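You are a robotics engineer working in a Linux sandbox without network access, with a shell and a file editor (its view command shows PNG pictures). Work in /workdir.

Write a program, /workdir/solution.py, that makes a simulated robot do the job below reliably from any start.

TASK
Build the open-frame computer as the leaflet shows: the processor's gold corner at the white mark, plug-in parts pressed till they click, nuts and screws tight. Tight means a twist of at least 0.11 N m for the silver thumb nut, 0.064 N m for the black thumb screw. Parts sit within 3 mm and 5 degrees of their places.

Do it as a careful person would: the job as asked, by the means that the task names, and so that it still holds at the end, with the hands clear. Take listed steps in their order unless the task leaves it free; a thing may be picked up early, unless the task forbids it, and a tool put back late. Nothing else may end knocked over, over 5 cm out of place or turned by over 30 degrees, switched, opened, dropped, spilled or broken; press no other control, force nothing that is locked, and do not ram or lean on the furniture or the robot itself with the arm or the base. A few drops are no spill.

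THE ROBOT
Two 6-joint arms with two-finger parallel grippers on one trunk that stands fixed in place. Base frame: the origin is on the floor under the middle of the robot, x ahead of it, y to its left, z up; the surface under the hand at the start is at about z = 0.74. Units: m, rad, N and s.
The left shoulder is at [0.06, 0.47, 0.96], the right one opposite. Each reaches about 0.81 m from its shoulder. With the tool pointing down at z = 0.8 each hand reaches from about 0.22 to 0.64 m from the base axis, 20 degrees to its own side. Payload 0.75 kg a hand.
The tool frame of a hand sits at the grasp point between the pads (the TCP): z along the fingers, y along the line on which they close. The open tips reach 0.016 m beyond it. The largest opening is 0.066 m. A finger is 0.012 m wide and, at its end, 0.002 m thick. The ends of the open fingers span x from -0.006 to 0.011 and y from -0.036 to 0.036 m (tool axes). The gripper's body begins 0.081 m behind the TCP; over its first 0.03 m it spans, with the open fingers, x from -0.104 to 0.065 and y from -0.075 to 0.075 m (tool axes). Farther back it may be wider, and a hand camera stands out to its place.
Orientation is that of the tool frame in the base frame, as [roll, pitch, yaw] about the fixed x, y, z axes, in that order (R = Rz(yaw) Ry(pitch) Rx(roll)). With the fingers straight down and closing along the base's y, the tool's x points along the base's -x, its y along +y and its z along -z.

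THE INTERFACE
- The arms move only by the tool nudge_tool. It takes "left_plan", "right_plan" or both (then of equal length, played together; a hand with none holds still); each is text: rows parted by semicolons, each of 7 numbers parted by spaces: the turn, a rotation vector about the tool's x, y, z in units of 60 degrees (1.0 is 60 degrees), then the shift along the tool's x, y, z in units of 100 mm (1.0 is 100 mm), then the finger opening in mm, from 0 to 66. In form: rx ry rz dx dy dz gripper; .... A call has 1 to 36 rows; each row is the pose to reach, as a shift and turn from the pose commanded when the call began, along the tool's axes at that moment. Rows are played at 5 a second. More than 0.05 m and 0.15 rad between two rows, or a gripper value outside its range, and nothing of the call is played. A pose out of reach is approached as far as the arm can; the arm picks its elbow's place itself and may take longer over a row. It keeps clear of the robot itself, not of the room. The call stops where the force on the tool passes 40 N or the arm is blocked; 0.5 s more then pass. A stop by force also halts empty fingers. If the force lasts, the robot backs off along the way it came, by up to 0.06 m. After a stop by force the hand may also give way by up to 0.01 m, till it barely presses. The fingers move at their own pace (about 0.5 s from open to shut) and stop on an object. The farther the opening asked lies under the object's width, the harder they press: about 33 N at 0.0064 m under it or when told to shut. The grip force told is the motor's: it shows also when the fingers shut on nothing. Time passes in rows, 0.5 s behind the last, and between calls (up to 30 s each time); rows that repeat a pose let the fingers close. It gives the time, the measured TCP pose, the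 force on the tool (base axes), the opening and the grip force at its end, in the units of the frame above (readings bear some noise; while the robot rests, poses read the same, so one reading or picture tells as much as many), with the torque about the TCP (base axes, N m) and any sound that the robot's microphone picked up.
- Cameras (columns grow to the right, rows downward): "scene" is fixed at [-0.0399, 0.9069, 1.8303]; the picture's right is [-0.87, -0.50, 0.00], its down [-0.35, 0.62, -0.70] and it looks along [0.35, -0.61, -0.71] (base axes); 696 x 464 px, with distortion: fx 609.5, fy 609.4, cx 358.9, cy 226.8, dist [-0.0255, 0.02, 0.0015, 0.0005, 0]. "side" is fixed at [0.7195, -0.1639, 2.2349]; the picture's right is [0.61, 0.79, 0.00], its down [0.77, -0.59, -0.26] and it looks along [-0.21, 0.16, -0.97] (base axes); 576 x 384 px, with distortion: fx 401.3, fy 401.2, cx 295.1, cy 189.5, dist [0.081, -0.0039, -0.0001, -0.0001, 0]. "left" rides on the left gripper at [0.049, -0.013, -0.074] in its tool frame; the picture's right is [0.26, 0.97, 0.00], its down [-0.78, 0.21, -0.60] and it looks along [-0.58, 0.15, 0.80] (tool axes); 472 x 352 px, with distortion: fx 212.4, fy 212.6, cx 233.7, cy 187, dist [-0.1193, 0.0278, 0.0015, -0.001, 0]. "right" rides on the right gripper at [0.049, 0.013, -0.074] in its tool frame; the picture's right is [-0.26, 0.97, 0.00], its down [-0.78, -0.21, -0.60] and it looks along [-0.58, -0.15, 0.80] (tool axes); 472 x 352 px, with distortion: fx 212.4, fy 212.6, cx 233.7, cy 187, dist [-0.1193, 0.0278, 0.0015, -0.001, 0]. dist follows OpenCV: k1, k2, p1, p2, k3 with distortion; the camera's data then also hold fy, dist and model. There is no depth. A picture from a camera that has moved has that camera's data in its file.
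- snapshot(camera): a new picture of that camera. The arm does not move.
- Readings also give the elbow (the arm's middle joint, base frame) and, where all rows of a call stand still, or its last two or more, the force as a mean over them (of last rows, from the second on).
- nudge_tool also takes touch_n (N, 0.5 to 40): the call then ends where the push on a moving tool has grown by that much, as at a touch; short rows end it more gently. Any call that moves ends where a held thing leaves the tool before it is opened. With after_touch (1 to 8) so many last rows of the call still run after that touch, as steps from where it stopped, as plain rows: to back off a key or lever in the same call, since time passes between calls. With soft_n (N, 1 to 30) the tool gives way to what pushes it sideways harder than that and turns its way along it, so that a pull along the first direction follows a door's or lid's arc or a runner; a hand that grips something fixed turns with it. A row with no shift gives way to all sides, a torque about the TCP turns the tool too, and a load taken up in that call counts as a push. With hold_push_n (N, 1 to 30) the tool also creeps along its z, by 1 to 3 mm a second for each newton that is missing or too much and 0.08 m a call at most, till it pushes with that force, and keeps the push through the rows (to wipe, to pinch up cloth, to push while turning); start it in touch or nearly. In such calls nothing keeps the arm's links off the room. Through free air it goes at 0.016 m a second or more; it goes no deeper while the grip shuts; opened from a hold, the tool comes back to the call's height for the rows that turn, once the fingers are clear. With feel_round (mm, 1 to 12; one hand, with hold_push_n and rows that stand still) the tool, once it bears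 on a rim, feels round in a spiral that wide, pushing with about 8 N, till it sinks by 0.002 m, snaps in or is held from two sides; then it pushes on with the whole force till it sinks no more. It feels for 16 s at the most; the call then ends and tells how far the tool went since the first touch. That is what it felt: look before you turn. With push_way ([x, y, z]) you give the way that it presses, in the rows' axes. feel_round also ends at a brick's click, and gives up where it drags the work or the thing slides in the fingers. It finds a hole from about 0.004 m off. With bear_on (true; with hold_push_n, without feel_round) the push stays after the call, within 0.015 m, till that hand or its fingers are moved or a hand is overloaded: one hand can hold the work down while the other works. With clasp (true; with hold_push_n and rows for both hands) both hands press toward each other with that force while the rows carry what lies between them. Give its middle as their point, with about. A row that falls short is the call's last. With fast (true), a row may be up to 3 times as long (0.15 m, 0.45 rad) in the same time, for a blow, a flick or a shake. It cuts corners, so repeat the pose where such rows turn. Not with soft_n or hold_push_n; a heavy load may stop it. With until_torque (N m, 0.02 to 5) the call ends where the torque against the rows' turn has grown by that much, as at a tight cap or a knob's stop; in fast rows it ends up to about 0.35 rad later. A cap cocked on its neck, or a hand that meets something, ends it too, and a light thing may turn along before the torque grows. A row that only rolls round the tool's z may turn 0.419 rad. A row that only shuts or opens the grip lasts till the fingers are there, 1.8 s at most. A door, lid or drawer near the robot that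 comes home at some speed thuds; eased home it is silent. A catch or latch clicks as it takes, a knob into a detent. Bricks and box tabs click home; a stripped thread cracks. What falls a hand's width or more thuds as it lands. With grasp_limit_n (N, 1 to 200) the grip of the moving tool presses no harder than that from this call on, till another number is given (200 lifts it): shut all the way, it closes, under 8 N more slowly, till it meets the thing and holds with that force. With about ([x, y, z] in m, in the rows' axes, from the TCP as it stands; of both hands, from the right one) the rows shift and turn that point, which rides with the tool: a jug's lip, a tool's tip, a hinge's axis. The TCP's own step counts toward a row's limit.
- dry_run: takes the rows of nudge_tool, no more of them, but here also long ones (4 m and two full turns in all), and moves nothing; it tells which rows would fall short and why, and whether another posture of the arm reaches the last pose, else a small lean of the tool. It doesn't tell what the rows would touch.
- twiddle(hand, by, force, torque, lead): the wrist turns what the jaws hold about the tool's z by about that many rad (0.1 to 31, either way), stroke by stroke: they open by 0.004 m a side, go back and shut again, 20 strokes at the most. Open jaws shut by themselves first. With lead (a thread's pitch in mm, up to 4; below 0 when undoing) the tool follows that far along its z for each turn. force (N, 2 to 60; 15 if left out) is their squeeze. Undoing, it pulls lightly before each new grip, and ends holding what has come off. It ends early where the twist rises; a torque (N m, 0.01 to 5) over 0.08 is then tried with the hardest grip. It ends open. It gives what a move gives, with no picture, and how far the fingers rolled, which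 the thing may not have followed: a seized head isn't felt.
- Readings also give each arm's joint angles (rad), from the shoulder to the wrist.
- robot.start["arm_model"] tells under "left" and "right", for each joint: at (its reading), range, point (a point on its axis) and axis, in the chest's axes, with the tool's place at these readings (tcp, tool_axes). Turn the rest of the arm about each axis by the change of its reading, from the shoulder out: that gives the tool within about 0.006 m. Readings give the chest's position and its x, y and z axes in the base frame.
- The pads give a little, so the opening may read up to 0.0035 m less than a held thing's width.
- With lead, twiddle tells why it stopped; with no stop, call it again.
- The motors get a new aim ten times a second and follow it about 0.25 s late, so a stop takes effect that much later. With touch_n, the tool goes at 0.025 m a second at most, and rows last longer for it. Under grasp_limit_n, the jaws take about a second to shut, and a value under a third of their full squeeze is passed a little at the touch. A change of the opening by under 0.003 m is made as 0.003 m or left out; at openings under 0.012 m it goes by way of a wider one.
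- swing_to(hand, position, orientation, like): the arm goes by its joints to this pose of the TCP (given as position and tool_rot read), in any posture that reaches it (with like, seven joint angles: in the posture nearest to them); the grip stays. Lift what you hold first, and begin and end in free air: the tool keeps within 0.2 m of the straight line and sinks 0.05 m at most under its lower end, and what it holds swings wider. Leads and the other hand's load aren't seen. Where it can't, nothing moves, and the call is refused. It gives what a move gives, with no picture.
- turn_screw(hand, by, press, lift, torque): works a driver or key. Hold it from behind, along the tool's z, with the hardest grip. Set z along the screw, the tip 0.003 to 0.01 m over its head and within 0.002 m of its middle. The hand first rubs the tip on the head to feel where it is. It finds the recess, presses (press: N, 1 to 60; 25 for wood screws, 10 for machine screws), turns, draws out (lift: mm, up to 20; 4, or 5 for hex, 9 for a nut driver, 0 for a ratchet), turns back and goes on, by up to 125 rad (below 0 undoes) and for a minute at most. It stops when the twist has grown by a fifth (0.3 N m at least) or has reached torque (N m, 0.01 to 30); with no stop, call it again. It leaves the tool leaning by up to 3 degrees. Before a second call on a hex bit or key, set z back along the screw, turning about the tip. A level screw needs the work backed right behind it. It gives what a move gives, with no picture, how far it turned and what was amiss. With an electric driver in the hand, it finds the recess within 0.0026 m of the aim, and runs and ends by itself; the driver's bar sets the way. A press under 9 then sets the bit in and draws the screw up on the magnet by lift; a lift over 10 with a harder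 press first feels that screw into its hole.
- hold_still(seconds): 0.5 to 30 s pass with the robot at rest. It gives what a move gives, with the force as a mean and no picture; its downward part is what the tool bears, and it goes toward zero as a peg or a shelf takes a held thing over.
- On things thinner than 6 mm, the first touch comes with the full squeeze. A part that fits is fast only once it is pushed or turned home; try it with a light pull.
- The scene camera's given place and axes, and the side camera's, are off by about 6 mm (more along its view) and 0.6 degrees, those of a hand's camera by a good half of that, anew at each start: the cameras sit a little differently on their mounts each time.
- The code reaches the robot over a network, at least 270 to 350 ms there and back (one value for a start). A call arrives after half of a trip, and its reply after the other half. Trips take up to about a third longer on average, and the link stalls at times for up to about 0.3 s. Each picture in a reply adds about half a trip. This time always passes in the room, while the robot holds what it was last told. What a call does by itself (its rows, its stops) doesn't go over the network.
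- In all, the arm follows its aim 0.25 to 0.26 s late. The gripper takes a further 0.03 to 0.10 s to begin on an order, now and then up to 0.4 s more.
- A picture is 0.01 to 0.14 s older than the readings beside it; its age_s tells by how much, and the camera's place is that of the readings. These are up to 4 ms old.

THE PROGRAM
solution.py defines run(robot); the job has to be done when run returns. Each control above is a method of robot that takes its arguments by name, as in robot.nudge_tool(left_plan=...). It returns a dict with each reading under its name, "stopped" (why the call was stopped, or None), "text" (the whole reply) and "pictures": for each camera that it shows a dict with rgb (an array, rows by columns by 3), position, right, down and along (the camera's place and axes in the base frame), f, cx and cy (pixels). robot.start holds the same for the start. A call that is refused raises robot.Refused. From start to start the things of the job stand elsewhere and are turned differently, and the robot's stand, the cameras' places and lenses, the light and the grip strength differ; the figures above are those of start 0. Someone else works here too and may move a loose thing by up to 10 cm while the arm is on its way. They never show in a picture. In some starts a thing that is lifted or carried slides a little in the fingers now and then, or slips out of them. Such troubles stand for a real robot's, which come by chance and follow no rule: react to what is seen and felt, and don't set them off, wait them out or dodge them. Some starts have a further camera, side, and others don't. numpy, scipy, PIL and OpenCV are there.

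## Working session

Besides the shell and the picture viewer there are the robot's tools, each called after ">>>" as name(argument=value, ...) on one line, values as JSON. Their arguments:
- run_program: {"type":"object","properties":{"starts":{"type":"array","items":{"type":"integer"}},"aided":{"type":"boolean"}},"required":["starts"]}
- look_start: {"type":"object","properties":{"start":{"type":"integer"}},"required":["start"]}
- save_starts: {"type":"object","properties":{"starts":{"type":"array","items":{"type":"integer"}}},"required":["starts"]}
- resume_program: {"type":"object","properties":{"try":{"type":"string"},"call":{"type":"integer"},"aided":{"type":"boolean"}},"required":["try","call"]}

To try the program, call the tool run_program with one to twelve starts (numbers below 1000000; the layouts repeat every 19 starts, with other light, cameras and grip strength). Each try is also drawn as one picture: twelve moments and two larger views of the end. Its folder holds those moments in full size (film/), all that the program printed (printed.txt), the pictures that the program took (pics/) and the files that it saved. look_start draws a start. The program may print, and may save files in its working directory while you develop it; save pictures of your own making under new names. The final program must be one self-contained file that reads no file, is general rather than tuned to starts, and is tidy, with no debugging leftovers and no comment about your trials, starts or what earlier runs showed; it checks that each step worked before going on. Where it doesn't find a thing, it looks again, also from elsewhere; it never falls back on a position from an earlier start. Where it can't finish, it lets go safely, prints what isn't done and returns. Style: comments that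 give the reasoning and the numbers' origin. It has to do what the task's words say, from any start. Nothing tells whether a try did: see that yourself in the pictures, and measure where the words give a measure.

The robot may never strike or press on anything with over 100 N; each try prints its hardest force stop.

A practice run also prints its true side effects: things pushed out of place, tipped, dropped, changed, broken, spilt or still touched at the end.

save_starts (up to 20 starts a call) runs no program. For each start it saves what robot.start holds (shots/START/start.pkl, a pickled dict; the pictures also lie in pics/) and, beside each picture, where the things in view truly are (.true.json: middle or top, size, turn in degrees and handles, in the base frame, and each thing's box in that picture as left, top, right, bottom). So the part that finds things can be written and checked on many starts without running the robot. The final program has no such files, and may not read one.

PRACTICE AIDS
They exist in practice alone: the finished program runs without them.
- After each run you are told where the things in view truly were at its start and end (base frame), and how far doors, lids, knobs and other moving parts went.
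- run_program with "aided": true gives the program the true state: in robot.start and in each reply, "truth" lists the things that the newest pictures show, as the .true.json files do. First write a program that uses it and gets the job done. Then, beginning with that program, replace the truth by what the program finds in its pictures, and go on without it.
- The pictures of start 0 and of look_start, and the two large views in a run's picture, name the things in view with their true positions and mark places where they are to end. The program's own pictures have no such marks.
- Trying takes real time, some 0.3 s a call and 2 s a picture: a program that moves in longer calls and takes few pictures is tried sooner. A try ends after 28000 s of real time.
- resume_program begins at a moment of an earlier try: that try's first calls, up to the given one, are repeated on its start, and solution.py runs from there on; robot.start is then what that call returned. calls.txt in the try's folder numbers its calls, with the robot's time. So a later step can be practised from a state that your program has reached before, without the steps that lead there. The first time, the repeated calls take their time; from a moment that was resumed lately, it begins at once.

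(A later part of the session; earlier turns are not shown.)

```bash
cd /workdir; cat src/a_geom.py src/b_mat.py src/c_parts.py
```

```text
import collections
import contextlib
import functools
import itertools

import cv2
import numpy as np
from scipy.ndimage import gaussian_filter1d, map_coordinates
from scipy.spatial import ConvexHull
from scipy.spatial.transform import Rotation

MM = 0.001
DEG = np.pi / 180
X, Y, Z = np.eye(3)
RANDOM = np.random.default_rng(0)
TABLE = 0.74


# ----------------------------------------------------------------------------------------------
# Poses: 4 x 4 matrices in metres. A small change of a pose is six numbers, a shift and a
# rotation vector, both in the parent's axes and about the pose's own origin.
# ----------------------------------------------------------------------------------------------

def norm(v):
    return float(np.linalg.norm(v))


def unit(v):
    return np.asarray(v, float) / norm(v)


def turn(w):
    return Rotation.from_rotvec(np.array(w, float)).as_matrix()


def turn_of(R):
    return Rotation.from_matrix(R).as_rotvec()


def spin(axis, angle):
    """Rotation matrices about a coordinate axis, for one angle or an array of them."""
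    R = np.zeros(np.shape(angle) + (3, 3))
    i, j = (axis + 1) % 3, (axis + 2) % 3
    R[..., axis, axis] = 1
    R[..., i, i] = R[..., j, j] = np.cos(angle)
    R[..., j, i], R[..., i, j] = np.sin(angle), -np.sin(angle)
    return R


def rx(degrees):
    return spin(0, degrees * DEG)


def ry(degrees):
    return spin(1, degrees * DEG)


def rz(degrees):
    return spin(2, degrees * DEG)


def pose(R=np.eye(3), p=(0, 0, 0)):
    T = np.zeros(np.broadcast_shapes(np.shape(R)[:-2], np.shape(p)[:-1]) + (4, 4))
    T[..., :3, :3], T[..., :3, 3], T[..., 3, 3] = R, p, 1
    return T


def at(x, y, z, R=np.eye(3)):
    """A pose whose place is given in millimetres."""
    return pose(R, np.array([x, y, z]) * MM)


def inv(T):
    back = T[..., :3, :3].swapaxes(-1, -2)
    return pose(back, -(back @ T[..., :3, 3:])[..., 0])


def apply(T, points):
    """One point or several, carried by one pose or by each of several."""
    turned = np.asarray(points) @ T[..., :3, :3].swapaxes(-1, -2)
    return turned + (T[..., :3, 3] if np.ndim(points) == 1 else T[..., None, :3, 3])


def moved(T, shift):
    return pose(T[..., :3, :3], T[..., :3, 3] + shift)


def turned(T, w, centre):
    """The pose after a turn about a point."""
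    return pose(turn(w), centre) @ moved(T, -np.asarray(centre))


def changed(T, d):
    return pose(turn(d[..., 3:]) @ T[..., :3, :3], T[..., :3, 3] + d[..., :3])


def change(A, B):
    """The change that takes pose A to pose B."""
    return np.r_[B[:3, 3] - A[:3, 3], turn_of(B[:3, :3] @ A[:3, :3].T)]


def lever(r):
    """Carries a small change to a point that lies r away on the same rigid body."""
    A = np.eye(6)
    A[:3, 3:] = [[0, r[2], -r[1]], [-r[2], 0, r[0]], [r[1], -r[0], 0]]
    return A


def both(R):
    return np.kron(np.eye(2), R)


def spread(shift, angle):
    """The covariance of a pose from standard deviations in mm and degrees (one or three each)."""
    return np.diag(np.r_[np.ones(3) * shift * MM, np.ones(3) * angle * DEG] ** 2)


def angle_between(a, b):
    return float(np.arccos(np.clip(unit(a) @ unit(b), -1, 1)))


def aligning(a, b):
    """The smallest rotation that takes direction a to direction b."""
    return Rotation.align_vectors([b], [a])[0].as_matrix()


# ----------------------------------------------------------------------------------------------
# Shapes: every thing is a list of convex solids, each the hull of its corners (mm) and a material.
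# ----------------------------------------------------------------------------------------------

def box(material, x, y, z):
    """Each of x, y, z is a range, or a half width about zero."""
    spans = [(-s, s) if np.isscalar(s) else s for s in (x, y, z)]
    return [(np.array(list(itertools.product(*spans)), float), material)]


def prism(material, outline, span, axis=2):
    """A convex outline in the other two axes, drawn out along one axis."""
    return [(np.array([np.insert(np.array(p, float), axis, h) for h in span for p in outline]), material)]


def rod(material, centre, radius, span, axis=2, end_radius=None, sides=16):
    """A cylinder, or with end_radius a cone."""
    a = (np.arange(sides) + 0.5) * 2 * np.pi / sides
    ring = np.c_[np.cos(a), np.sin(a)] / np.cos(np.pi / sides) ** 0.5
    radii = radius, radius if end_radius is None else end_radius
    return [(np.vstack([np.insert(ring * r + centre, axis, h, axis=1) for r, h in zip(radii, span)]), material)]


def placed(solids, *shifts):
    return [(points + shift, material) for shift in shifts for points, material in solids]


def mirrored(solids, *axes):
    for axis in axes:
        solids = solids + [(points * np.where(np.arange(3) == axis, -1, 1), m) for points, m in solids]
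    return solids


def fence(material, x, y, wall, z):
    """Four walls round a pocket of these half widths."""
    return mirrored(box(material, (x, x + wall), y + wall, z), 0) + mirrored(box(material, x, (y, y + wall), z), 1)


def thinned(points, spacing):
    return points[np.unique(np.floor(points / spacing + 0.37).astype(int), axis=0, return_index=True)[1]]


class Shape:
    """Solids prepared for ray casting, distance tests and edge tracking."""
    REACH, GRID = 30 * MM, 2.5 * MM  # of the table of distances

    def __init__(self, solids):
        self.solids, self.corners = solids, [points * MM for points, _ in solids]
        self.material = np.array([MATERIAL[m] for _, m in solids])
        self.points = np.vstack(self.corners)
        self.low = np.array([c.min(0) for c in self.corners])
        self.high = np.array([c.max(0) for c in self.corners])
        self.centre = (self.low.min(0) + self.high.max(0)) / 2
        self.radius = norm(self.high.max(0) - self.centre)
        planes, edges, skin, first = [], [], [], 0
        for k, corners in enumerate(self.corners):
            hull = ConvexHull(corners)
            eq = hull.equations
            planes.append(eq[np.unique(eq.round(5), axis=0, return_index=True)[1]])
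            for i, j in zip(*np.nonzero(hull.neighbors > np.arange(len(eq))[:, None])):
                other = hull.neighbors[i, j]
                if eq[i, :3] @ eq[other, :3] < 0.9999:
                    edges.append((*(np.delete(hull.simplices[i], j) + first), k, *eq[i, :3], *eq[other, :3]))
            skin += [(*corners[s].ravel(), *e[:3], k) for s, e in zip(hull.simplices, eq)]
            first += len(corners)
        most = max(len(p) for p in planes)
        self.planes = np.array([p[np.arange(most) % len(p)] for p in planes], np.float32)
        self.skin = np.array(skin)
        self.sample_edges(np.array(edges))

    def sample_edges(self, edges, step=1.5 * MM):
        """Points along the edges; the golden-ratio rank thins them evenly at any viewing distance."""
        ends = edges[:, :2].astype(int)
        along = self.points[ends[:, 1]] - self.points[ends[:, 0]]
        length = np.linalg.norm(along, axis=1)
        count = np.clip(np.round(length / step), 1, 200).astype(int)
        e = np.repeat(np.arange(len(edges)), count)
        share = np.concatenate([(np.arange(n) + 0.5) / n for n in count])
        point = self.points[ends[e, 0]] + along[e] * share[:, None]
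        bare = self.distance(point, MM) > -0.05 * MM
        e = e[bare]
        self.edge_ends, self.edge_share, self.edge_point = ends[e], share[bare], point[bare]
        self.edge_step = (along / count[:, None])[e]
        self.edge_faces = edges[e, 3:].reshape(-1, 2, 3)
        self.edge_solid = edges[e, 2].astype(int)
        self.edge_rank = np.arange(len(e)) * 0.618034 % 1

    def surface(self, count):
        """Random points of the outer surface: places, normals, materials and the area each stands for."""
        corners = self.skin[:, :9].reshape(-1, 3, 3)
        area = np.linalg.norm(np.cross(corners[:, 1] - corners[:, 0], corners[:, 2] - corners[:, 0]), axis=1) / 2
        k = np.searchsorted(np.cumsum(area), (np.arange(count) + 0.5) / count * area.sum())
        point = np.einsum('nk,nkd->nd', np.random.default_rng(1).dirichlet(np.ones(3), count), corners[k])
        normal = self.skin[k, 9:12]
        bare = self.distance(point + normal * 0.1 * MM, MM) > 0
        return point[bare], normal[bare], self.material[self.skin[k[bare], 12].astype(int)], area.sum() / count

    def distance(self, points, reach):
        """How far each point is outside the shape (negative inside), up to reach."""
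        result = np.full(len(points), reach)
        close = np.nonzero(((points > self.low.min(0) - reach) & (points < self.high.max(0) + reach)).all(1))[0]
        if len(close):
            p = points[close].astype(np.float32)
            near = np.ones((len(p), len(self.low)), bool)
            for a in range(3):
                near &= (p[:, a, None] > self.low[:, a] - reach) & (p[:, a, None] < self.high[:, a] + reach)
            i, k = np.nonzero(near)
            planes = self.planes[k]
            np.minimum.at(result, close[i], (np.einsum('nfd,nd->nf', planes[..., :3], p[i]) + planes[..., 3]).max(1))
        return result

    def field(self):
        """The same distances on a grid, for testing many poses at once."""
        low, high = self.low.min(0) - self.REACH, self.high.max(0) + self.REACH
        grid = max(self.GRID, self.radius / 100)
        axes = [np.arange(a, b + grid, grid, dtype=np.float32) for a, b in zip(low, high)]
        field = np.full([len(a) for a in axes], self.REACH, np.float32)
        for planes, a, b in zip(self.planes, self.low - self.REACH, self.high + self.REACH):
            window = tuple(slice(*np.searchsorted(axes[k], [a[k], b[k]])) for k in range(3))
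            x, y, z = np.ix_(*(axis[w] for axis, w in zip(axes, window)))
            outside = functools.reduce(np.maximum, (p[0] * x + p[1] * y + p[3] + p[2] * z
                                                    for p in np.unique(planes, axis=0)))
            np.minimum(field[window], outside, out=field[window])
        return field, low, grid

    def gap(self, points):
        field, low, grid = self.field
        cells = (points.reshape(-1, 3) - low) / grid
        return map_coordinates(field, cells.T, order=1, cval=self.REACH).reshape(points.shape[:-1])

    def outline(self):
        return self.points[ConvexHull(self.points).vertices]

    def samples(self):
        """Surface points as from surface, then 60 directions and which points each of them sees."""
        points, normals, materials, area = self.surface(150 if self.radius < 0.03 else 420)
        k = np.arange(60) + 0.5
        ways = spin(2, k * 2.39996) @ spin(1, np.arccos(1 - k / 30)) @ Z
        visible = np.ones((len(ways), len(points)), bool)
        for row, eye in zip(visible, self.centre + ways * 5 * self.radius):
            hit, depth, *_ = self.cast(eye, points + normals * 0.3 * MM - eye)
            row[hit[depth < 1]] = False
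        return points, normals, materials, area, ways, visible

    def cloud(self, spacing):
        """Points on the corners, edges and faces, about that far apart."""
        return thinned(np.vstack([self.points, self.edge_point, self.surface(4000)[0]]), spacing)

    def cast(self, eye, rays):
        """First hits of rays from one point: which rays hit, how far along, the solid and the normal."""
        rays = rays.astype(np.float32)
        with np.errstate(divide='ignore', invalid='ignore'):
            enter, leave = np.float32(0), np.float32(np.inf)
            for a in range(3):
                t0, t1 = ((end[:, a] - eye[a]).astype(np.float32) / rays[:, a, None] for end in (self.low, self.high))
                enter, leave = np.maximum(enter, np.minimum(t0, t1)), np.minimum(leave, np.maximum(t0, t1))
            i, k = np.nonzero(enter <= leave)
            slope = np.einsum('nfd,nd->nf', self.planes[k, :, :3], rays[i])
            t = -(self.planes[..., :3] @ eye + self.planes[..., 3]).astype(np.float32)[k] / slope
        entries = np.where(slope < 0, t, -np.inf)
        enter, leave = entries.max(1), np.where(slope >= 0, t, np.inf).min(1)
        hits = np.nonzero((enter <= leave) & (enter > 0))[0]
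        hits = hits[np.lexsort((enter[hits], i[hits]))]
        hits = hits[np.unique(i[hits], return_index=True)[1]]
        return i[hits], enter[hits], k[hits], self.planes[k[hits], entries[hits].argmax(1), :3]
# Materials, as measured in the hands' pictures on faces that look up: log brightness, redness and
# yellowness (see opponent), how much the first and the other two vary, and whether the material
# mirrors its surroundings, in which case an edge on it may go from light to dark either way.
MATERIALS = dict(
    unknown=(4.4, 0.12, 0.35, 0.6, 0.3, 1), hand=(3.4, 0.12, 0.33, 0.35, 0.09, 0), wood=(4.85, 0.23, 0.68, 0.25, 0.07, 0),
    mat=(4.35, -0.06, -0.01, 0.28, 0.06, 0), board=(4.05, -0.28, 0.19, 0.28, 0.11, 0), metal=(4.65, 0.08, 0.27, 0.4, 0.11, 1),
    white=(4.88, 0.06, 0.22, 0.33, 0.07, 0), black=(3.55, 0.08, 0.2, 0.35, 0.09, 0), grey=(4.0, 0.05, 0.17, 0.35, 0.08, 0),
    gold=(4.3, 0.35, 1.35, 0.4, 0.22, 0), blue=(4.03, -0.09, -0.35, 0.25, 0.1, 0), navy=(3.85, -0.58, -0.82, 0.3, 0.25, 0),
    red=(3.72, 1.5, 1.05, 0.3, 0.28, 0), orange=(4.5, 0.79, 1.22, 0.25, 0.2, 0), teal=(4.45, -0.7, -0.13, 0.3, 0.22, 0),
    purple=(4.05, 0.48, -0.29, 0.25, 0.18, 0), copper=(4.2, 0.7, 1.35, 0.35, 0.22, 0), fins=(4.25, 0.1, 0.27, 0.45, 0.13, 1),
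    sky=(4.3, -0.25, -0.1, 0.36, 0.22, 0))
MATERIAL = {name: k for k, name in enumerate(MATERIALS)}
COLOUR, SCATTER, SHINY = np.split(np.array(list(MATERIALS.values()), np.float32), [3, 5], axis=1)
SHINY = SHINY[:, 0] > 0


# ----------------------------------------------------------------------------------------------
# The things. Sizes (mm) are measured from close pictures. Each is drawn as it stands in the
# finished computer: x away from the robot, the cards' rail toward -y, the origin at its foot.
# ----------------------------------------------------------------------------------------------

def slot(length, inner, outer, top):
    """A white slot along y."""
    return fence('white', inner, length - 2, outer - inner, (18.7, top)) + box('grey', inner, length - 2, (18.7, 20.7))


def crosswise(solids):
    return [(points[:, [1, 0, 2]], material) for points, material in solids]


def bracket(y):
    """A card's metal end plate, and the tab on it whose screw hole lies at y."""
    return placed(box('metal', (-1.8, 18.2), (-9.5, 12.5), (104.5, 106)) + box('metal', (-1.8, 18.2), (12.5, 13.5), (8.4, 106))
                  + rod('black', (8.1, 0), 2.8, (104.4, 106.1), sides=12), (0, y, 0))


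def fan_housing(sides=24):
    """A square with a round hole, cut into convex pieces."""
    a = np.arange(sides + 1) * 2 * np.pi / sides
    way = np.c_[np.cos(a), np.sin(a)]
    inner, outer = way * 43.1 + (0, 46), way / np.abs(way).max(1, keepdims=True) * 46 + (0, 46)
    return sum((prism('white', [*inner[k:k + 2], *outer[k:k + 2]], (-12.5, 12.5), axis=0) for k in range(sides)), [])


def cradle(thickness):
    """Two posts that hold a card upright, and the bar that it stands on."""
    return (box('mat', (-7.2, -4.3), 6, (6, 43)) + box('mat', (thickness + 1, thickness + 4), 6, (6, 43))
            + box('mat', (-1, thickness), 6, (6, 19.7)))


# The frame's origin lies on the table under the middle of the processor's socket.
FRAME = Shape(
    box('metal', (-78.9, 183), (-139.8, 184.4), (0, 8.8)) + box('board', (-69.2, 173), (-101.4, 141.5), (10.4, 18.7))
    + box('grey', 23.5, 23.5, (18.7, 21.2)) + box('gold', 17.8, 17.8, (21.2, 21.4))
    + mirrored(box('white', (20.7, 23.6), (11.7, 23.6), (21.2, 24)) + box('white', (11.7, 20.7), (20.7, 23.6), (21.2, 24)), 0, 1)
    + mirrored(rod('metal', (0, 44), 5.4, (18.7, 23.6)) + rod('metal', (0, 44), 1.9, (23, 36.7), sides=12), 1)
    + prism('white', [(-39, 39), (-21.1, 39), (-39, 21.1)], (18.7, 18.9))
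    + placed(rod('white', (-43.9, 30), 2.8, (18.7, 23.8), sides=12) + box('grey', (-62.7, -52.7), (25, 35.1), (18.7, 23.8)),
             *[(0, -13 * k, 0) for k in range(7)])
    + placed(box('blue', 11.1, 39.6, (18.7, 21.3))
             + mirrored(box('black', 14.4, (41.2, 43.3), (18.7, 24.7))
                        + mirrored(box('black', (11.5, 14.4), (30, 41.2), (18.7, 24.7)), 0), 1), (53, 0, 0))
    + placed(slot(48, 2.8, 4.3, 25.8), (90, -8, 0)) + placed(slot(16.1, 2.8, 4.3, 25.8), (153, -39.8, 0))
    + placed(crosswise(slot(69.3, 2, 4.5, 24.7)) + mirrored(box('white', (67.2, 69.8), 1.2, (18.7, 33.9)), 0),
             (5, 92.2, 0), (5, 118.2, 0))
    + box('metal', (114.6, 155.1), (85.2, 125.2), (18.7, 23.3)) + box('metal', (-62, 44.9), (-102.7, -81.6), (18.7, 45.6))
    + placed(fence('black', 36.3, 4.7, 3.6, (9, 29.4)), (115, 166.1, 0))
    + box('metal', (67, 183), (-128.5, -106.7), (111.3, 123))
    + placed(box('metal', 5.7, 6.5, (9, 111.3)), (74, -117.6, 0), (176.8, -117.6, 0))
    + placed(rod('black', (0, -116.6), 2, (123, 123.1), sides=12), (98, 0, 0), (160.5, 0, 0))
    + placed(rod('white', (0, 0), 3.4, (18.7, 19.2), sides=12), *itertools.product((-62.8, 69.8, 166.7), (-69.8, 135.1), [0])))

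LEFT_TRAY = Shape(
    box('mat', 150, 115, (0, 6)) + placed(box('mat', 12, 12, (6, 14)), (-115, 55, 0))
    + placed(fence('mat', 13.8, 47.6, 2.2, (6, 17.2)), (10, 50, 0)) + placed(fence('mat', 17.8, 18.5, 2, (6, 13)), (114.5, 50, 0))
    + placed(fence('mat', 36.5, 4.8, 2, (6, 26.4)), (100, -75, 0))
    + placed(mirrored(box('mat', 14.5, (41.5, 43.5), (6, 9)) + mirrored(box('mat', (12.5, 14.5), (31, 41.5), (6, 9)), 0), 1), (-55, 55, 0))
    + placed(fence('mat', 68.8, 1.8, 1.8, (6, 15.2)), (-50, -40, 0), (-50, -88, 0)))

RIGHT_TRAY = Shape(
    box('mat', 150, 115, (0, 6)) + placed(box('mat', 11.8, 34.8, (6, 17)), (-115.8, -55, 0))
    + placed(rod('mat', (0, 0), 1.6, (6, 13.5), sides=8), (-120, 85, 0), (-120, 35, 0))
    + placed(box('mat', 16, 30, (6, 14)), (-50, 45, 0))
    + placed(cradle(12.6), (20.1, -59.8, 0), (20.1, 25.5, 0)) + placed(cradle(33.9), (90.6, -56.9, 0), (90.6, 82.8, 0)))

PROCESSOR = Shape(
    box('board', 20, 20, (0, 1.8)) + prism('gold', [(-20, 20), (-20, 10), (-10, 20)], (0.5, 1.9))
    + prism('metal', [(17.1, 17.1), (17.1, -17.1), (-17.1, -17.1), (-17.1, 10.4), (-10.4, 17.1)], (1.6, 5)))

SOCKET_FRAME = Shape(mirrored(box('red', (18.5, 27), 55, (0, 6)), 0)
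                     + mirrored(box('red', 18.5, (18.5, 55), (0, 6)) + rod('black', (0, 44), 2.6, (5, 6.1), sides=12), 1))

NUT = Shape(rod('metal', (0, 0), 8.7, (3.2, 14)) + rod('metal', (0, 0), 5.8, (0, 3.2), end_radius=8.7)
            + rod('black', (0, 0), 2.1, (-0.1, 14.1), sides=12))

SHIELD = Shape(box('gold', 11, 40, (0, 5.5)) + placed(box('gold', 1, 40, (5.5, 13)), *[(5 * k, 0, 0) for k in range(-2, 3)]))

MEMORY = Shape(box('board', 66.6, 0.8, (0, 35.3)) + box('navy', 62.1, 3.5, (9.4, 39.3)) + box('white', 51, 3.4, (39.3, 39.5)))

COOLER = Shape(
    box('fins', 22, 46, (34, 119)) + box('grey', 22, 46, (119, 120.5)) + box('copper', 17, 17, (0, 12))
    + placed(mirrored(rod('copper', (0, 26), 3, (120.5, 122), sides=12) + rod('copper', (0, 26), 2.8, (22.6, 34), sides=8)
                      + prism('copper', [(14, 12), (15.2, 10.5), (28.8, 22.6), (23.2, 24.6)], (-2.8, 2.8), axis=0), 1),
             (-11, 0, 0), (0, 0, 0), (11, 0, 0))
    + mirrored(box('black', (-51, -12), (46.5, 49.5), (28, 63)) + box('black', (-51, -22), (36, 46.5), (28, 31))
               + box('black', (-51, -49), (39, 46.5), (31, 63)), 1))

FAN = Shape(fan_housing() + rod('white', (0, 46), 16.9, (-11.3, 12.5), axis=0) + rod('sky', (0, 46), 42, (-6.2, 2.5), axis=0))

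SOUND_CARD = Shape(bracket(-76.8) + box('teal', (-2.8, -0.8), (-57.4, 47.9), (16.7, 79)) + box('gold', 0.85, 12.5, (0, 8.6))
                   + box('black', 0.8, (-63.3, 49.6), (8.6, 80.5)) + box('teal', (0.8, 12.4), (-60.6, 49.6), (13, 80.5)))

GRAPHICS_CARD = Shape(
    bracket(-108.6) + box('orange', (-3, -0.8), (-89.4, 74.6), (16.8, 104.8)) + box('black', 0.8, (-95.1, 75.5), (8.6, 106))
    + box('orange', (0.8, 33.6), (-92.2, 75.5), (12.8, 105.5)) + box('gold', 0.85, 45, (0, 8.6))
    + rod('black', (0, 59.3), 39.9, (30, 33.7), axis=0, sides=24) + rod('orange', (0, 59.3), 15.3, (30, 33.9), axis=0))

SCREW = Shape(rod('black', (0, 0), 7, (13, 23)) + rod('black', (0, 0), 4, (10, 13), sides=12)
              + rod('metal', (0, 0), 2, (0, 10), sides=12))

DISK = Shape(box('purple', 35, 3.5, (0, 100)) + box('white', 27.6, 3.6, (37.2, 88.5)))

# Two bystanders that are tall enough to be in the way: an A3 sheet that leans back by 30 degrees, and a cloth.
LEAFLET = Shape(prism('white', [(0, 0), (148, 257), (152, 255), (150, 0)], (-212, 212), axis=1))
CLOTH = Shape(rod('teal', (0, 0), 105, (0, 45)) + rod('teal', (0, 0), 105, (45, 90), end_radius=60))

# In the base frame: the table, and the plate that the arms stand on with their two pedestals.
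TABLE_TOP = Shape(box('wood', (200, 1050), 800, (700, 740)))
STAND = Shape(box('hand', (-50, 188), 640, (740, 832))
              + mirrored(rod('hand', (60, 470), 110, (832, 850)) + rod('hand', (60, 470), 65, (850, 990)), 1))

# The hand in its tool frame; the finger is drawn shut, on the +y side.
FINGER = ([(np.array([(-1.1, 0, 16), (9.3, 0, 16), (-1.1, 0.2, 16), (9.3, 0.2, 16), (-22.9, 6, -45), (26.5, 6, -45),
                      (20.6, 28.7, -45), (-19, 28.7, -45)]), 'hand')]
          + rod('hand', (16.7, -51.4), 11.5, (6.1, 24.7), axis=1) + box('hand', (-23, 22), (6.5, 25), (-81, -45)))
TIP = Z * 16 * MM
PAD = box('hand', (-6, 10), (0, 3), (8, 16))
BODY = Shape(box('hand', (-20, 25), 76, (-104, -80)) + box('hand', (25, 68), 30, (-100, -70))
             + box('hand', (-32, 17), 22, (-130, -82)) + box('hand', (-110, -32), 27, (-138, -95))
             + rod('hand', (0, 0), 33, (-230, -130), sides=8))


@functools.lru_cache(maxsize=8)
def fingers(opening_mm):
    return Shape(mirrored(placed(FINGER, (0, opening_mm / 2, 0)), 1))


# hand is the hand's pose in the part's frame as it shuts, carried the same once the part is off the table.
Grip = collections.namedtuple('Grip', 'hand carried width price')


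def pinch(point, across, width, way=-Z, swing=45, beyond=6, price=0.0):
    """Grips on a point (mm) that close along across, and come along way or up to swing degrees off it.

    The tips reach beyond mm past the point.
    """
    grips = []
    for angle, side in itertools.product(np.arange(-swing, swing + 1, 7.5), (1, -1)):
        y, z = side * unit(across), turn(unit(across) * angle * DEG) @ unit(way)
        hand = pose(np.c_[np.cross(y, z), y, z], np.array(point) * MM) @ at(0, 0, beyond - 16)
        if beyond == 0:  # Then it is the corners of a leaning hand's tips that come down to the point.
            hand = moved(hand, -unit(way) * max(np.array([-6, 6]) * (hand[:3, 0] @ unit(way))) * MM)
        grips.append(Grip(hand, hand, width * MM, price + (angle / 40) ** 2))
    return grips


def all_round(grips):
    return [grip._replace(hand=hand, carried=hand) for yaw in range(0, 180, 15) for grip in grips
            for hand in [pose(rz(yaw)) @ grip.hand]]


def dangling(point, centre, across, width, ways, beyond, leans=(0,)):
    """Grips so far from the centre of mass that the part swings down under them when it is lifted.

    On a thin tab the hand may also lean out of its plane.
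    """
    down = np.subtract(centre, point) * (1 - np.abs(across))
    hung = itertools.cycle(pinch(point, across, width, down, 0, beyond))
    grips = zip((grip for way in ways for grip in pinch(point, across, width, way, 45, beyond, 1.0)), hung)
    return [Grip(turned(grip.hand, grip.hand[:3, 0] * lean * DEG, np.array(point) * MM), last.hand, grip.width,
                 grip.price + (lean / 15) ** 2) for grip, last in grips for lean in leans]


class Part:
    """A kind of thing.

    rests are its own directions that may point up when it lies loose, stands those in which it
    may be set down to change the grip, and likes the turns that leave it as it was.
    """

    def __init__(self, shape, mass=0.0, rests=(Z,), stands=(Z,), centre=None, grips=(), likes=(), round=False):
        self.shape, self.mass, self.loose, self.round = shape, mass, mass > 0, round
        self.rests, self.stands, self.grips = np.array(rests), stands, grips
        self.centre = shape.centre if centre is None else np.array(centre) * MM
        self.likes = np.array([np.eye(4), *(turned(np.eye(4), w, shape.centre) for w in likes)])

    def cloud(self):
        return self.shape.cloud(max(3 * MM, self.shape.radius / 11))


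HALF_TURN = [Z * np.pi]
PARTS = {
    'frame': Part(FRAME), 'left tray': Part(LEFT_TRAY), 'right tray': Part(RIGHT_TRAY),
    'leaflet': Part(LEAFLET), 'cloth': Part(CLOTH, round=True),
    'processor': Part(PROCESSOR, 0.03, grips=pinch((0, 0, 1.4), X, 37, beyond=0) + pinch((0, 0, 1.4), Y, 37, beyond=0)),
    'socket frame': Part(SOCKET_FRAME, 0.03, grips=pinch((0, 0, 3), X, 54, beyond=4) + pinch((0, 0, 1.4), X, 54, beyond=0, price=1),
                         likes=HALF_TURN),
    'nut': Part(NUT, 0.02, (Z, X), grips=all_round(pinch((0, 0, 8.6), X, 17.4, swing=60, beyond=4)), round=True),
    'heat shield': Part(SHIELD, 0.03, (Z, X), grips=pinch((0, 0, 8), X, 22, beyond=4), likes=HALF_TURN),
    'memory': Part(MEMORY, 0.04, (Z, Y), (), grips=pinch((0, 0, 28), Y, 7, beyond=10), likes=HALF_TURN),
    'cooler': Part(COOLER, 0.3, (unit([0.89, 0, -0.45]), Z, Y, -Y, -X, -Z, unit([0.64, 0, 0.77])), (Y, -Y, -Z, Z), (0, 0, 68),
                   pinch((0, 0, 100), X, 44, beyond=12) + pinch((0, 0, 50), X, 44, Z, 30, 12, 0.5)
                   + pinch((0, 20, 84), X, 44, -Y, 45, 12, 0.5) + pinch((0, -20, 84), X, 44, Y, 45, 12, 0.5)
                   + dangling((0, 0, 5), (0, 0, 68), Y, 34, [unit([-1, 0, 0.5])], 5)),
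    'fan': Part(FAN, 0.08, (Z, X, -X), grips=pinch((0, 0, 88), X, 25, beyond=4), likes=[X * np.pi / 2 * k for k in (1, 2, 3)]),
    'sound card': Part(SOUND_CARD, 0.1, (Z, X, -X, -Y), (-Y,), (5, -10, 48), pinch((4.8, -5, 64), X, 15.2, beyond=12)
                       + dangling((8.5, -77.5, 105.2), (5, -10, 48), Z, 1.5, [X, -X], 5, (-20, 0, 20))),
    'graphics card': Part(GRAPHICS_CARD, 0.3, (X, -X, Z, -Y, unit([1, 0, 1]), unit([-1, 0, 1]), unit([-1, 0, 2])), (-Y,), (15, -10, 58),
                          pinch((15.3, -8, 85), X, 36.6, beyond=12) + pinch((15.3, -32, 82), X, 36.6, beyond=12, price=0.5)
                          + dangling((8.5, -109.3, 105.2), (15, -10, 58), Z, 1.5, [X, -X], 5, (-20, 0, 20))),
    'screw': Part(SCREW, 0.01, (X, Z, -Z), (X,), grips=all_round(pinch((0, 0, 18), X, 14, swing=60, beyond=3)), round=True),
    'disk': Part(DISK, 0.06, (Z, Y), (), grips=pinch((0, 0, 82), Y, 7, beyond=12), likes=HALF_TURN)}
```

```bash
cd /workdir; cat src/d_vision.py src/e_filter.py
```

```text
# ----------------------------------------------------------------------------------------------
# Pictures, and fitting a shape's edges to them.
# ----------------------------------------------------------------------------------------------

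def opponent(rgb):
    """Log brightness and two log colour ratios: a change of light only shifts the first."""
    r, g, b = np.moveaxis(np.log(np.asarray(rgb, np.float32) + 12), -1, 0)
    return np.stack([(r + g + b) / 3, 1.2 * (r - g), 0.6 * (r + g) - 1.2 * b], -1)


def camera_pose(picture):
    axes = np.c_[picture['right'], picture['down'], picture['along']]
    return pose(Rotation.from_matrix(axes).as_matrix(), picture['position'])


class View:
    """A picture without its lens distortion. T is the camera's pose, scene the (shape, pose) pairs in it."""

    def __init__(self, picture):
        height, width = picture['rgb'].shape[:2]
        self.f = picture['f']
        # Barrel distortion squeezes the rim, so the straightened picture needs a border.
        border = 48 if picture['dist'][0] < -0.05 else 0
        self.size = np.array([width, height]) + 2 * border
        self.middle = np.array([picture['cx'], picture['cy']]) + border
        raw = np.array([[self.f, 0, picture['cx']], [0, picture['fy'], picture['cy']], [0, 0, 1]])
        flat = np.array([[self.f, 0, self.middle[0]], [0, self.f, self.middle[1]], [0, 0, 1]])
        u, v = cv2.initUndistortRectifyMap(raw, np.array(picture['dist'], float), None, flat,
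                                           tuple(map(int, self.size)), cv2.CV_32FC1)
        self.rgb = cv2.remap(picture['rgb'], u, v, cv2.INTER_CUBIC, borderMode=cv2.BORDER_REPLICATE)
        self.valid = (u > 2) & (v > 2) & (u < width - 3) & (v < height - 3)
        self.image = opponent(self.rgb)
        self.T, self.scene = camera_pose(picture), {}

    def project(self, points):
        """Pixels and depths of points given in the base frame."""
        p = (points - self.T[:3, 3]) @ self.T[:3, :3]
        return p[..., :2] / np.maximum(p[..., 2:], 1e-3) * self.f + self.middle, p[..., 2]

    def rays(self, pixels):
        """Directions in the base frame, one unit of depth long."""
        flat = (pixels - self.middle) / self.f
        return np.concatenate([flat, np.ones_like(flat[..., :1])], -1) @ self.T[:3, :3].T

    def lookup(self, plane, pixels):
        u, v = (np.clip(np.rint(pixels[..., a]), 0, self.size[a] - 1).astype(int) for a in (0, 1))
        return plane[v, u]

    def inside(self, pixels):
        return self.lookup(self.valid, pixels) & (pixels >= 0).all(-1) & (pixels < self.size).all(-1)

    def cast(self, pixels, scene):
        """What the scene shows at these pixels: depth, index of the thing (-1: none), material, normal."""
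        rays = self.rays(pixels.reshape(-1, 2))
        lengths = np.linalg.norm(rays, axis=1)
        depth, thing = np.full(len(rays), np.inf), np.full(len(rays), -1)
        material, normal = np.zeros(len(rays), int), np.zeros((len(rays), 3))
        for n, (shape, T) in enumerate(scene.values()):
            to_centre = apply(T, shape.centre) - self.T[:3, 3]
            gap = to_centre @ to_centre - shape.radius ** 2
            near = np.nonzero(rays @ to_centre >= (lengths * np.sqrt(gap) if gap > 0 else -np.inf))[0]
            for part in np.array_split(near, 1 + len(near) // 20000) if len(near) else ():
                i, t, solid, face = shape.cast(apply(inv(T), self.T[:3, 3]), rays[part] @ T[:3, :3])
                front = t < depth[part[i]]
                i = part[i[front]]
                depth[i], thing[i], material[i] = t[front], n, shape.material[solid[front]]
                normal[i] = face[front] @ T[:3, :3].T
        size = pixels.shape[:-1]
        return depth.reshape(size), thing.reshape(size), material.reshape(size), normal.reshape(*size, 3)


def shaded(material, normal):
    """Expected colours: the light comes from above, so upright faces are about a third darker."""
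    return COLOUR[material] - (0.35 * (1 - np.maximum(normal[..., 2:], -0.5)) * X).astype(np.float32)


class Edges:
    """The visible edge points of one thing, each with how well the picture fits at offsets across it."""
    HALF, RANGE = 6, 16  # samples on each side: of the expected profile, of the search

    def __init__(self, view, name, T, step, most=700):
        shape = view.scene[name][0]
        scene = {**view.scene, name: (shape, T)}
        self.step = step
        facing = np.einsum('nkd,nd->nk', shape.edge_faces, apply(inv(T), view.T[:3, 3]) - shape.edge_point) > 0
        sharp = (shape.edge_faces[:, 0] * shape.edge_faces[:, 1]).sum(1) < 0.85
        k = np.nonzero(np.where(sharp, facing.any(1), facing[:, 0] != facing[:, 1]))[0]
        points = apply(T, shape.edge_point[k])
        pixels, depth = view.project(points)
        along = view.project(points + shape.edge_step[k] @ T[:3, :3].T)[0] - pixels
        length = np.linalg.norm(along, axis=1) * (view.inside(pixels) & (depth > 0.02))
        pitch = max(3, 2 * step, length.sum() / (2.5 * most))
        keep = np.nonzero(shape.edge_rank[k] < length / pitch)[0]
        seen = view.cast(pixels[keep], scene)[0] > depth[keep] - 0.7 * MM
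        keep = keep[seen]
        along = along[keep] / length[keep, None]
        across = along[:, ::-1] * [1, -1]

        offsets = (np.arange(2 * self.HALF) - self.HALF + 0.5) * step
        far, thing, material, normal = view.cast(pixels[keep, None] + offsets[:, None] * across[:, None], scene)
        own = thing == list(scene).index(name)
        a, b = self.HALF - 1, self.HALF
        same = material[:, a] == material[:, b]
        real = (own[:, a] | own[:, b]) & ~(same & ((normal[:, a] * normal[:, b]).sum(1) > 0.9))
        # Where a hand passes in front, its rough outline could be taken for the thing's.
        real &= ~(~own & (material == MATERIAL['hand']) & (far < depth[keep, None] + 3 * MM)).any(1)
        keep, along, across = keep[real], along[real], across[real]
        self.index, self.pixels, self.across = k[keep], pixels[keep], across
        self.count = len(keep)
        if self.count == 0:
            return
        # An edge counts by the contrast that it should have; a faint one may show either way round.
        expected = shaded(material[real], normal[real])
        contrast = np.linalg.norm(expected[:, b] - expected[:, a], axis=1)
        self.unsure = (same | SHINY[material[:, a]] | SHINY[material[:, b]])[real]
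        self.unsure |= np.abs(expected[:, b, 0] - expected[:, a, 0]) < 0.3
        self.weight = np.clip(contrast / 0.7, 0.2, 1) * np.where(same[real], 0.5, 1)
        self.match(view, along, expected)

        # Pixels across the edge for each metre that the point moves, then for each change of the pose.
        flat = (self.pixels - view.middle) / view.f
        self.pull = np.c_[across, -(across * flat).sum(1)] @ view.T[:3, :3].T * (view.f / depth[keep, None])
        self.J = np.c_[self.pull, np.cross(points[keep] - T[:3, 3], self.pull)]

    def match(self, view, along, expected):
        """Correlates the expected change of colour across each edge with the picture's, at every offset."""
        step, reach = self.step, self.HALF + self.RANGE
        offsets = (np.arange(2 * reach) - reach + 0.5) * step
        line = self.pixels[:, None] + offsets[:, None] * self.across[:, None]
        image = cv2.GaussianBlur(view.image, (0, 0), max(0.5, 0.8 * step))
        profile = sum(cv2.remap(image, (line + along[:, None] * s * max(1, step)).astype(np.float32), None,
                                cv2.INTER_LINEAR, borderMode=cv2.BORDER_REPLICATE) for s in (-1, 0, 1)) / 3
        slope = np.lib.stride_tricks.sliding_window_view(np.diff(profile, axis=1), 2 * self.HALF - 1, axis=1)
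        taps = np.arange(2 * self.HALF - 1) - self.HALF + 1
        window, blur = np.exp(-taps ** 2 / 32), max(1, 0.95 / step)
        # The cameras blur hue about twice as much as brightness.
        wanted = np.stack([gaussian_filter1d(np.diff(expected[..., c], axis=1), max(blur, width / step), axis=1, mode='constant')
                           for c, width in enumerate((0, 1.5, 1.5))], -1)
        bump = np.exp(-taps ** 2 / (2 * blur ** 2))
        # A contrast of about 0.12 in log units is where an edge begins to stand out of the grain.
        energy = np.sqrt(np.einsum('nsct,t->ns', slope ** 2, window) + 0.12 ** 2 / (3.5 * blur))

        def matched(channels):
            pattern = wanted[..., channels]
            return (np.einsum('nsct,ntc->ns', slope[:, :, channels], pattern * window[:, None])
                    / np.sqrt(np.einsum('ntc,t->n', pattern ** 2, window) + 0.03 ** 2)[:, None])
        # Where it is unsure which side is brighter, any step of brightness will do if the hue does not speak against it.
        hue = matched(slice(1, 3))
        loose = (slope[:, :, 0] @ (bump * window)) ** 2 / (bump ** 2 @ window) + hue * np.abs(hue)
        fit = np.maximum(matched(slice(0, 3)), np.sqrt(np.maximum(loose, 0)) * self.unsure[:, None])
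        self.fit = np.clip(fit / energy, 0, 1) ** 3

        # The nearest peak of the fit for each offset, to a fraction of a sample.
        f, grid = self.fit, np.arange(2 * self.RANGE + 1)
        left, mid, right = f[:, :-2], f[:, 1:-1], f[:, 2:]
        top = (mid >= left) & (mid > right) & (mid > 0.1)
        self.peak_at = (grid[1:-1] - self.RANGE + 0.5 * (right - left) / (2 * mid - left - right + 1e-6)) * step
        self.peak = mid * top

    def score(self, changes):
        """The summed fit after each of many changes of the pose."""
        k = np.rint(changes @ self.J.T / self.step).astype(int) + self.RANGE
        inside = (k >= 0) & (k <= 2 * self.RANGE)
        return np.where(inside, self.fit[np.arange(self.count), np.clip(k, 0, 2 * self.RANGE)], 0.1) @ self.weight

    def targets(self, offsets, width):
        """For points at these offsets: the offset of the edge that each belongs to, and how sure that is."""
        vote = self.peak * np.exp(-0.5 * np.minimum(((self.peak_at - offsets[:, None]) / width) ** 2, 60))
        best = (np.arange(self.count), vote.argmax(1))
        return self.peak_at[best], vote[best] * self.weight


class Fit:
    """The pose of one thing in one view, from a guess T with covariance cov."""
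    # Neighbouring edge points err alike, so each counts as if it were good to only this many pixels.
    PIXEL = 1.6

    def __init__(self, view, name, T, cov):
        self.T, self.info, self.quality, self.weight = T, np.zeros((6, 6)), 0.0, 0.0
        prior = np.linalg.inv(cov)
        edges = Edges(view, name, T, 1.0, 300)
        if edges.count < 8:
            return
        doubt = np.sqrt(np.einsum('ni,ij,nj->n', edges.J, cov, edges.J).mean())
        steps = [s for s, least in ((3.0, 14), (2.0, 6), (1.0, 1.5)) if doubt > least] + [0.7, 0.5]
        for step in steps:
            edges = Edges(view, name, self.T, step, 400 if step >= 1 else 700)
            if edges.count < 8:
                self.T, self.info = T, np.zeros((6, 6))
                return
            so_far = change(T, self.T)
            starts = self.scatter(edges, prior, so_far) if step >= 1 else [np.zeros(6)]
            results = [self.polish(edges, prior, so_far, d) for d in starts]
            _, d, self.info, sure = max(results, key=lambda r: r[0])
            self.T = changed(self.T, d)
        self.weight = edges.weight.sum()
        self.quality = sure.sum() / self.weight

    @staticmethod
    def scatter(edges, prior, so_far):
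        """Random changes within the prior and the edges' search range; the best are starts for polishing."""
        cov = np.linalg.inv(prior + edges.J.T @ edges.J / edges.count / (0.3 * edges.RANGE * edges.step) ** 2)
        root = np.linalg.cholesky(cov)
        best = np.zeros((1, 6))
        for size in (1.2, 0.5, 0.25):
            tries = np.vstack([best, best[RANDOM.integers(len(best), size=700)]
                               + RANDOM.normal(size=(700, 6)) @ root.T * size])
            merit = edges.score(tries) - np.einsum('ni,ij,nj->n', tries + so_far, prior, tries + so_far)
            best = tries[np.argsort(-merit)[:12]]
        return [np.zeros(6), *best[:9:3]]

    def polish(self, edges, prior, so_far, d):
        for width in np.array([2.5, 2, 1.6, 1.4, 1.2, 1.2]) * max(edges.step, 0.7):
            target, sure = edges.targets(edges.J @ d, width)
            weighted = edges.J.T * sure / (self.PIXEL * max(edges.step, 1)) ** 2
            info = weighted @ edges.J
            d = np.linalg.solve(info + prior, weighted @ target - prior @ so_far)
        return sure.sum() - (d + so_far) @ prior @ (d + so_far), d, info, sure


# ----------------------------------------------------------------------------------------------
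# Finding a thing whose pose is not known: by how well its colours explain the pictures.
# ----------------------------------------------------------------------------------------------

class Evidence:
    """For each pixel: how much better (log odds) a material explains it than the known scene does."""
    CELL = 3  # the known scene is drawn this much coarser than the picture

    def __init__(self, view):
        self.view, self.T, self.gains = view, view.T, {}
        self.image = cv2.GaussianBlur(view.image, (0, 0), 0.6)
        # The picture's own spread of colours stands for whatever else may be in it.
        bins = np.clip((self.image - [2.4, -2.4, -2.4]) / [0.2, 0.12, 0.12], 0, 39).astype(int) @ [1600, 40, 1]
        counts = np.bincount(bins[view.valid], minlength=64000).reshape(40, 40, 40) / view.valid.sum()
        for axis in range(3):
            counts = gaussian_filter1d(counts, 1.5, axis)
        self.anything = np.log(counts.ravel() / (0.2 * 0.12 ** 2) + 0.01).astype(np.float32)[bins]

        cells = np.stack(np.meshgrid(*(np.arange(self.CELL // 2, n, self.CELL) for n in view.size)), -1).astype(float)
        depth, thing, material, _ = view.cast(cells, view.scene)
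        self.depth = self.enlarged(cv2.erode(np.minimum(depth, 9).astype(np.float32), np.ones((2, 2))))
        self.depth[~view.valid] = 0
        self.known = self.anything - 2.5 * self.enlarged((thing >= 0).astype(np.float32))
        for m in np.unique(material[thing >= 0]):
            near = self.enlarged(cv2.dilate((material == m).astype(np.uint8), np.ones((3, 3)))) > 0
            self.known[near] = np.maximum(self.known[near], self.likeness(m, self.image[near]))

    def enlarged(self, cells):
        return cv2.resize(cells, tuple(map(int, self.view.size)), interpolation=cv2.INTER_NEAREST)

    @staticmethod
    def likeness(material, colours):
        """Log density of colours on a material. Shade makes it darker, and the darker, the greyer it reads."""
        mean, (bright, hue) = COLOUR[material], SCATTER[material]
        light = colours[..., 0] - mean[0]
        vivid = np.maximum(1 - 12 * np.exp(-colours[..., :1]), 0.2) / (1 - 12 * np.exp(-mean[0]))
        off = (light / np.where(light < 0, 2 * bright, bright)) ** 2
        off += (((colours[..., 1:] - mean[1:] * vivid) / [hue, 1.4 * hue]) ** 2).sum(-1)
        return -3.5 * np.log1p(off / 5) - np.log(33 * bright * hue ** 2)

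    def gain(self, material):
        if material not in self.gains:
            # Metal may mirror what lies round it, so it is never ruled out for looking like its background.
            gain = np.maximum(self.likeness(material, self.image), self.anything - 3.5) - self.known
            self.gains[material] = np.clip(gain, -0.7 if SHINY[material] else -3, 3).astype(np.float32)
        return self.gains[material]

    def at(self, points, materials):
        """The gains at points (..., n, 3) of these materials, the points' depths, and which of them are in sight."""
        p = ((points - self.T[:3, 3]) @ self.T[:3, :3]).astype(np.float32)
        depth = np.maximum(p[..., 2], 0.02)
        u, v = (np.clip(p[..., a] / depth * self.view.f + self.view.middle[a] + 0.5, 0, self.view.size[a] - 1).astype(int)
                for a in (0, 1))
        gains = np.empty_like(depth)
        for m in np.unique(materials):
            gains[..., materials == m] = self.gain(m)[v[..., materials == m], u[..., materials == m]]
        return gains, depth, depth < self.depth[v, u] + 0.012

    def score(self, shape, poses):
        """For each pose: the summed gain over the pixels that the shape covers, and their number."""
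        points, normals, materials, area, ways, visible = shape.samples
        eye = apply(inv(poses), self.T[:3, 3])
        gains, depth, seen = self.at(apply(poses, points), materials)
        facing = np.maximum(eye @ normals.T - (points * normals).sum(1), 0)
        pixels = facing * area * self.view.f ** 2 / depth ** 3 * seen * visible[((eye - shape.centre) @ ways.T).argmax(1)]
        return (gains * pixels).sum(1), pixels.sum(1)


def resting(shape, R, xy, lift):
    """Poses with these turns, the shape's middle over xy and its lowest point this high above the table."""
    middle = R @ shape.centre
    return pose(R, np.c_[xy - middle[:, :2], TABLE + lift - (R[:, 2] @ shape.outline.T).min(1)])


def apart(part, poses, T):
    """How far (in its radii) a part in each of these poses is from pose T, given its symmetry."""
    shape = part.shape
    marks = shape.centre + shape.radius * (np.array([Z, -Z]) if part.round else np.vstack([np.eye(3), -np.eye(3)]))
    gaps = apply(poses, marks)[..., None, :, :] - apply(T @ part.likes, marks)
    return np.linalg.norm(gaps, axis=-1).max(-1).min(-1) / shape.radius


def distinct(part, poses, count):
    """The first few poses that differ clearly from those before them."""
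    kept, free = [], np.ones(len(poses), bool)
    while free.any() and len(kept) < count:
        kept.append(free.argmax())
        free &= apart(part, poses, poses[kept[-1]]) > 0.45
    return kept


def seeds(shape, evidence, region, count):
    """Places in region ((x, y) to (x, y)) where a shape's colours gather, seen at about the height of its middle."""
    step = max(2 * MM, shape.radius / 12)
    grid = np.stack(np.meshgrid(*(np.arange(a, b, step) for a, b in zip(*region))), -1)
    points = np.insert(grid, 2, TABLE + 4 * MM + (shape.high.max(0) - shape.low.min(0)).min() / 2, axis=2)[..., None, :]
    materials = np.unique(shape.samples[2])
    heat, sights = 0, 1
    for e in evidence:
        gains, _, seen = e.at(np.repeat(points, len(materials), 2), materials)
        heat, sights = heat + gains.max(2) * seen[..., 0], sights + seen[..., 0]
    # A patch that is much larger than the thing, like the floor beyond the table, is no sign of it.
    heat, size = heat / sights, shape.radius / step
    heat = cv2.GaussianBlur(heat, (0, 0), 0.3 * size) - 0.7 * np.maximum(cv2.GaussianBlur(heat, (0, 0), 1.2 * size), 0)
    peaks = heat >= cv2.dilate(heat, np.ones((int(size) | 1,) * 2))
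    return grid[peaks][np.argsort(-heat[peaks])[:count]]


def search(part, evidence, seed, count, yaws):
    """The likeliest poses of a part near a seed, with their scores."""
    shape = part.shape

    def merit(poses):
        # Near views count by the area seen, not by their many pixels.
        return sum(e.score(shape, poses)[0] * (norm(poses[0, :3, 3] - e.T[:3, 3]) / e.view.f) ** 2
                   for e in evidence) / (np.pi * shape.radius ** 2)

    turns = np.array([rz(yaw) @ aligning(up, Z) for up in part.rests
                      for yaw in (yaws[:1] if part.round and abs(up[2]) > 0.99 else yaws)])
    R = np.tile(turns, (1 + 500 // len(turns), 1, 1))
    xy = seed + RANDOM.normal(size=(len(R), 2)) * 0.2 * shape.radius
    lift = RANDOM.uniform(0, 6 * MM, len(R)) * part.loose
    # Each of the best climbs by ever smaller random steps, while the field narrows.
    for size, climbers in ((1, 4), (0.8, 3), (0.6, 2), (0.45, 2), (0.3, 1), (0.2, 1), (0.12, 1), (0, 1)):
        poses = resting(shape, R, xy, lift)
        scores = merit(poses)
        order = np.argsort(-scores)
        order = order[distinct(part, poses[order], climbers * count)]
        k = np.repeat(order, 90 // (climbers + 2))
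        noise = RANDOM.normal(size=(len(k), 6)) * size * (np.diff(k, prepend=-1) == 0)[:, None]
        R = turn(noise[:, :3] * [0.1 * part.loose, 0.1 * part.loose, 0.15]) @ R[k]
        xy = xy[k] + noise[:, 3:5] * 0.15 * shape.radius
        lift = np.clip(lift[k] + noise[:, 5] * 0.1 * shape.radius * part.loose, 0, max(8 * MM, 0.1 * shape.radius))
    return [(scores[k], poses[k]) for k in order]


# ----------------------------------------------------------------------------------------------
# One Kalman filter holds all that is uncertain: the arms' errors, the cameras' mounts and the
# things' poses. Errors that a part and its place share then cancel when the two are compared.
# ----------------------------------------------------------------------------------------------

REST = spread(0.8, 0.25)  # the part of a hand's error that its joints' steady offsets leave over
FIT = spread(0.15, 0.15)  # what the shapes' own errors add to every fit


class Estimate:
    """A pose or six plain numbers, with its rows in the filter."""

    def __init__(self, value, first, size):
        self.value, self.rows = value, slice(first, first + 6)
        self.J = np.eye(size)[self.rows]


class Filter:
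    SIZE = 6 * 26

    def __init__(self):
        self.estimates, self.P = [], np.zeros((self.SIZE, self.SIZE))

    def new(self, value, cov):
        estimate = Estimate(value, 6 * len(self.estimates), self.SIZE)
        self.estimates.append(estimate)
        self.loosen(estimate, cov)
        return estimate

    def loosen(self, estimate, cov):
        self.P[estimate.rows, estimate.rows] += cov

    def redefine(self, estimate, value, J, cov):
        """Gives an estimate a new value, whose error is J times the old errors plus fresh noise."""
        rows = J @ self.P
        own = rows @ J.T + cov
        self.P[estimate.rows], self.P[:, estimate.rows] = rows, rows.T
        self.P[estimate.rows, estimate.rows] = own
        estimate.value = value

    def saved(self):
        return self.P.copy(), [e.value for e in self.estimates]

    def restore(self, saved):
        self.P = saved[0].copy()
        for e, value in zip(self.estimates, saved[1]):
            e.value = value

    def doubt(self, J):
        return J @ self.P @ J.T

    def update(self, J, cov, d, info):
        """Something that depends on the errors by J, and had covariance cov, was corrected by d with this information."""
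        gain = self.P @ J.T @ np.linalg.inv(cov)
        self.P -= gain @ (cov - np.linalg.inv(np.linalg.inv(cov) + info)) @ gain.T
        self.P = (self.P + self.P.T) / 2
        step = gain @ d
        for e in self.estimates:
            e.value = e.value + step[e.rows] if e.value.ndim == 1 else changed(e.value, step[e.rows])
```

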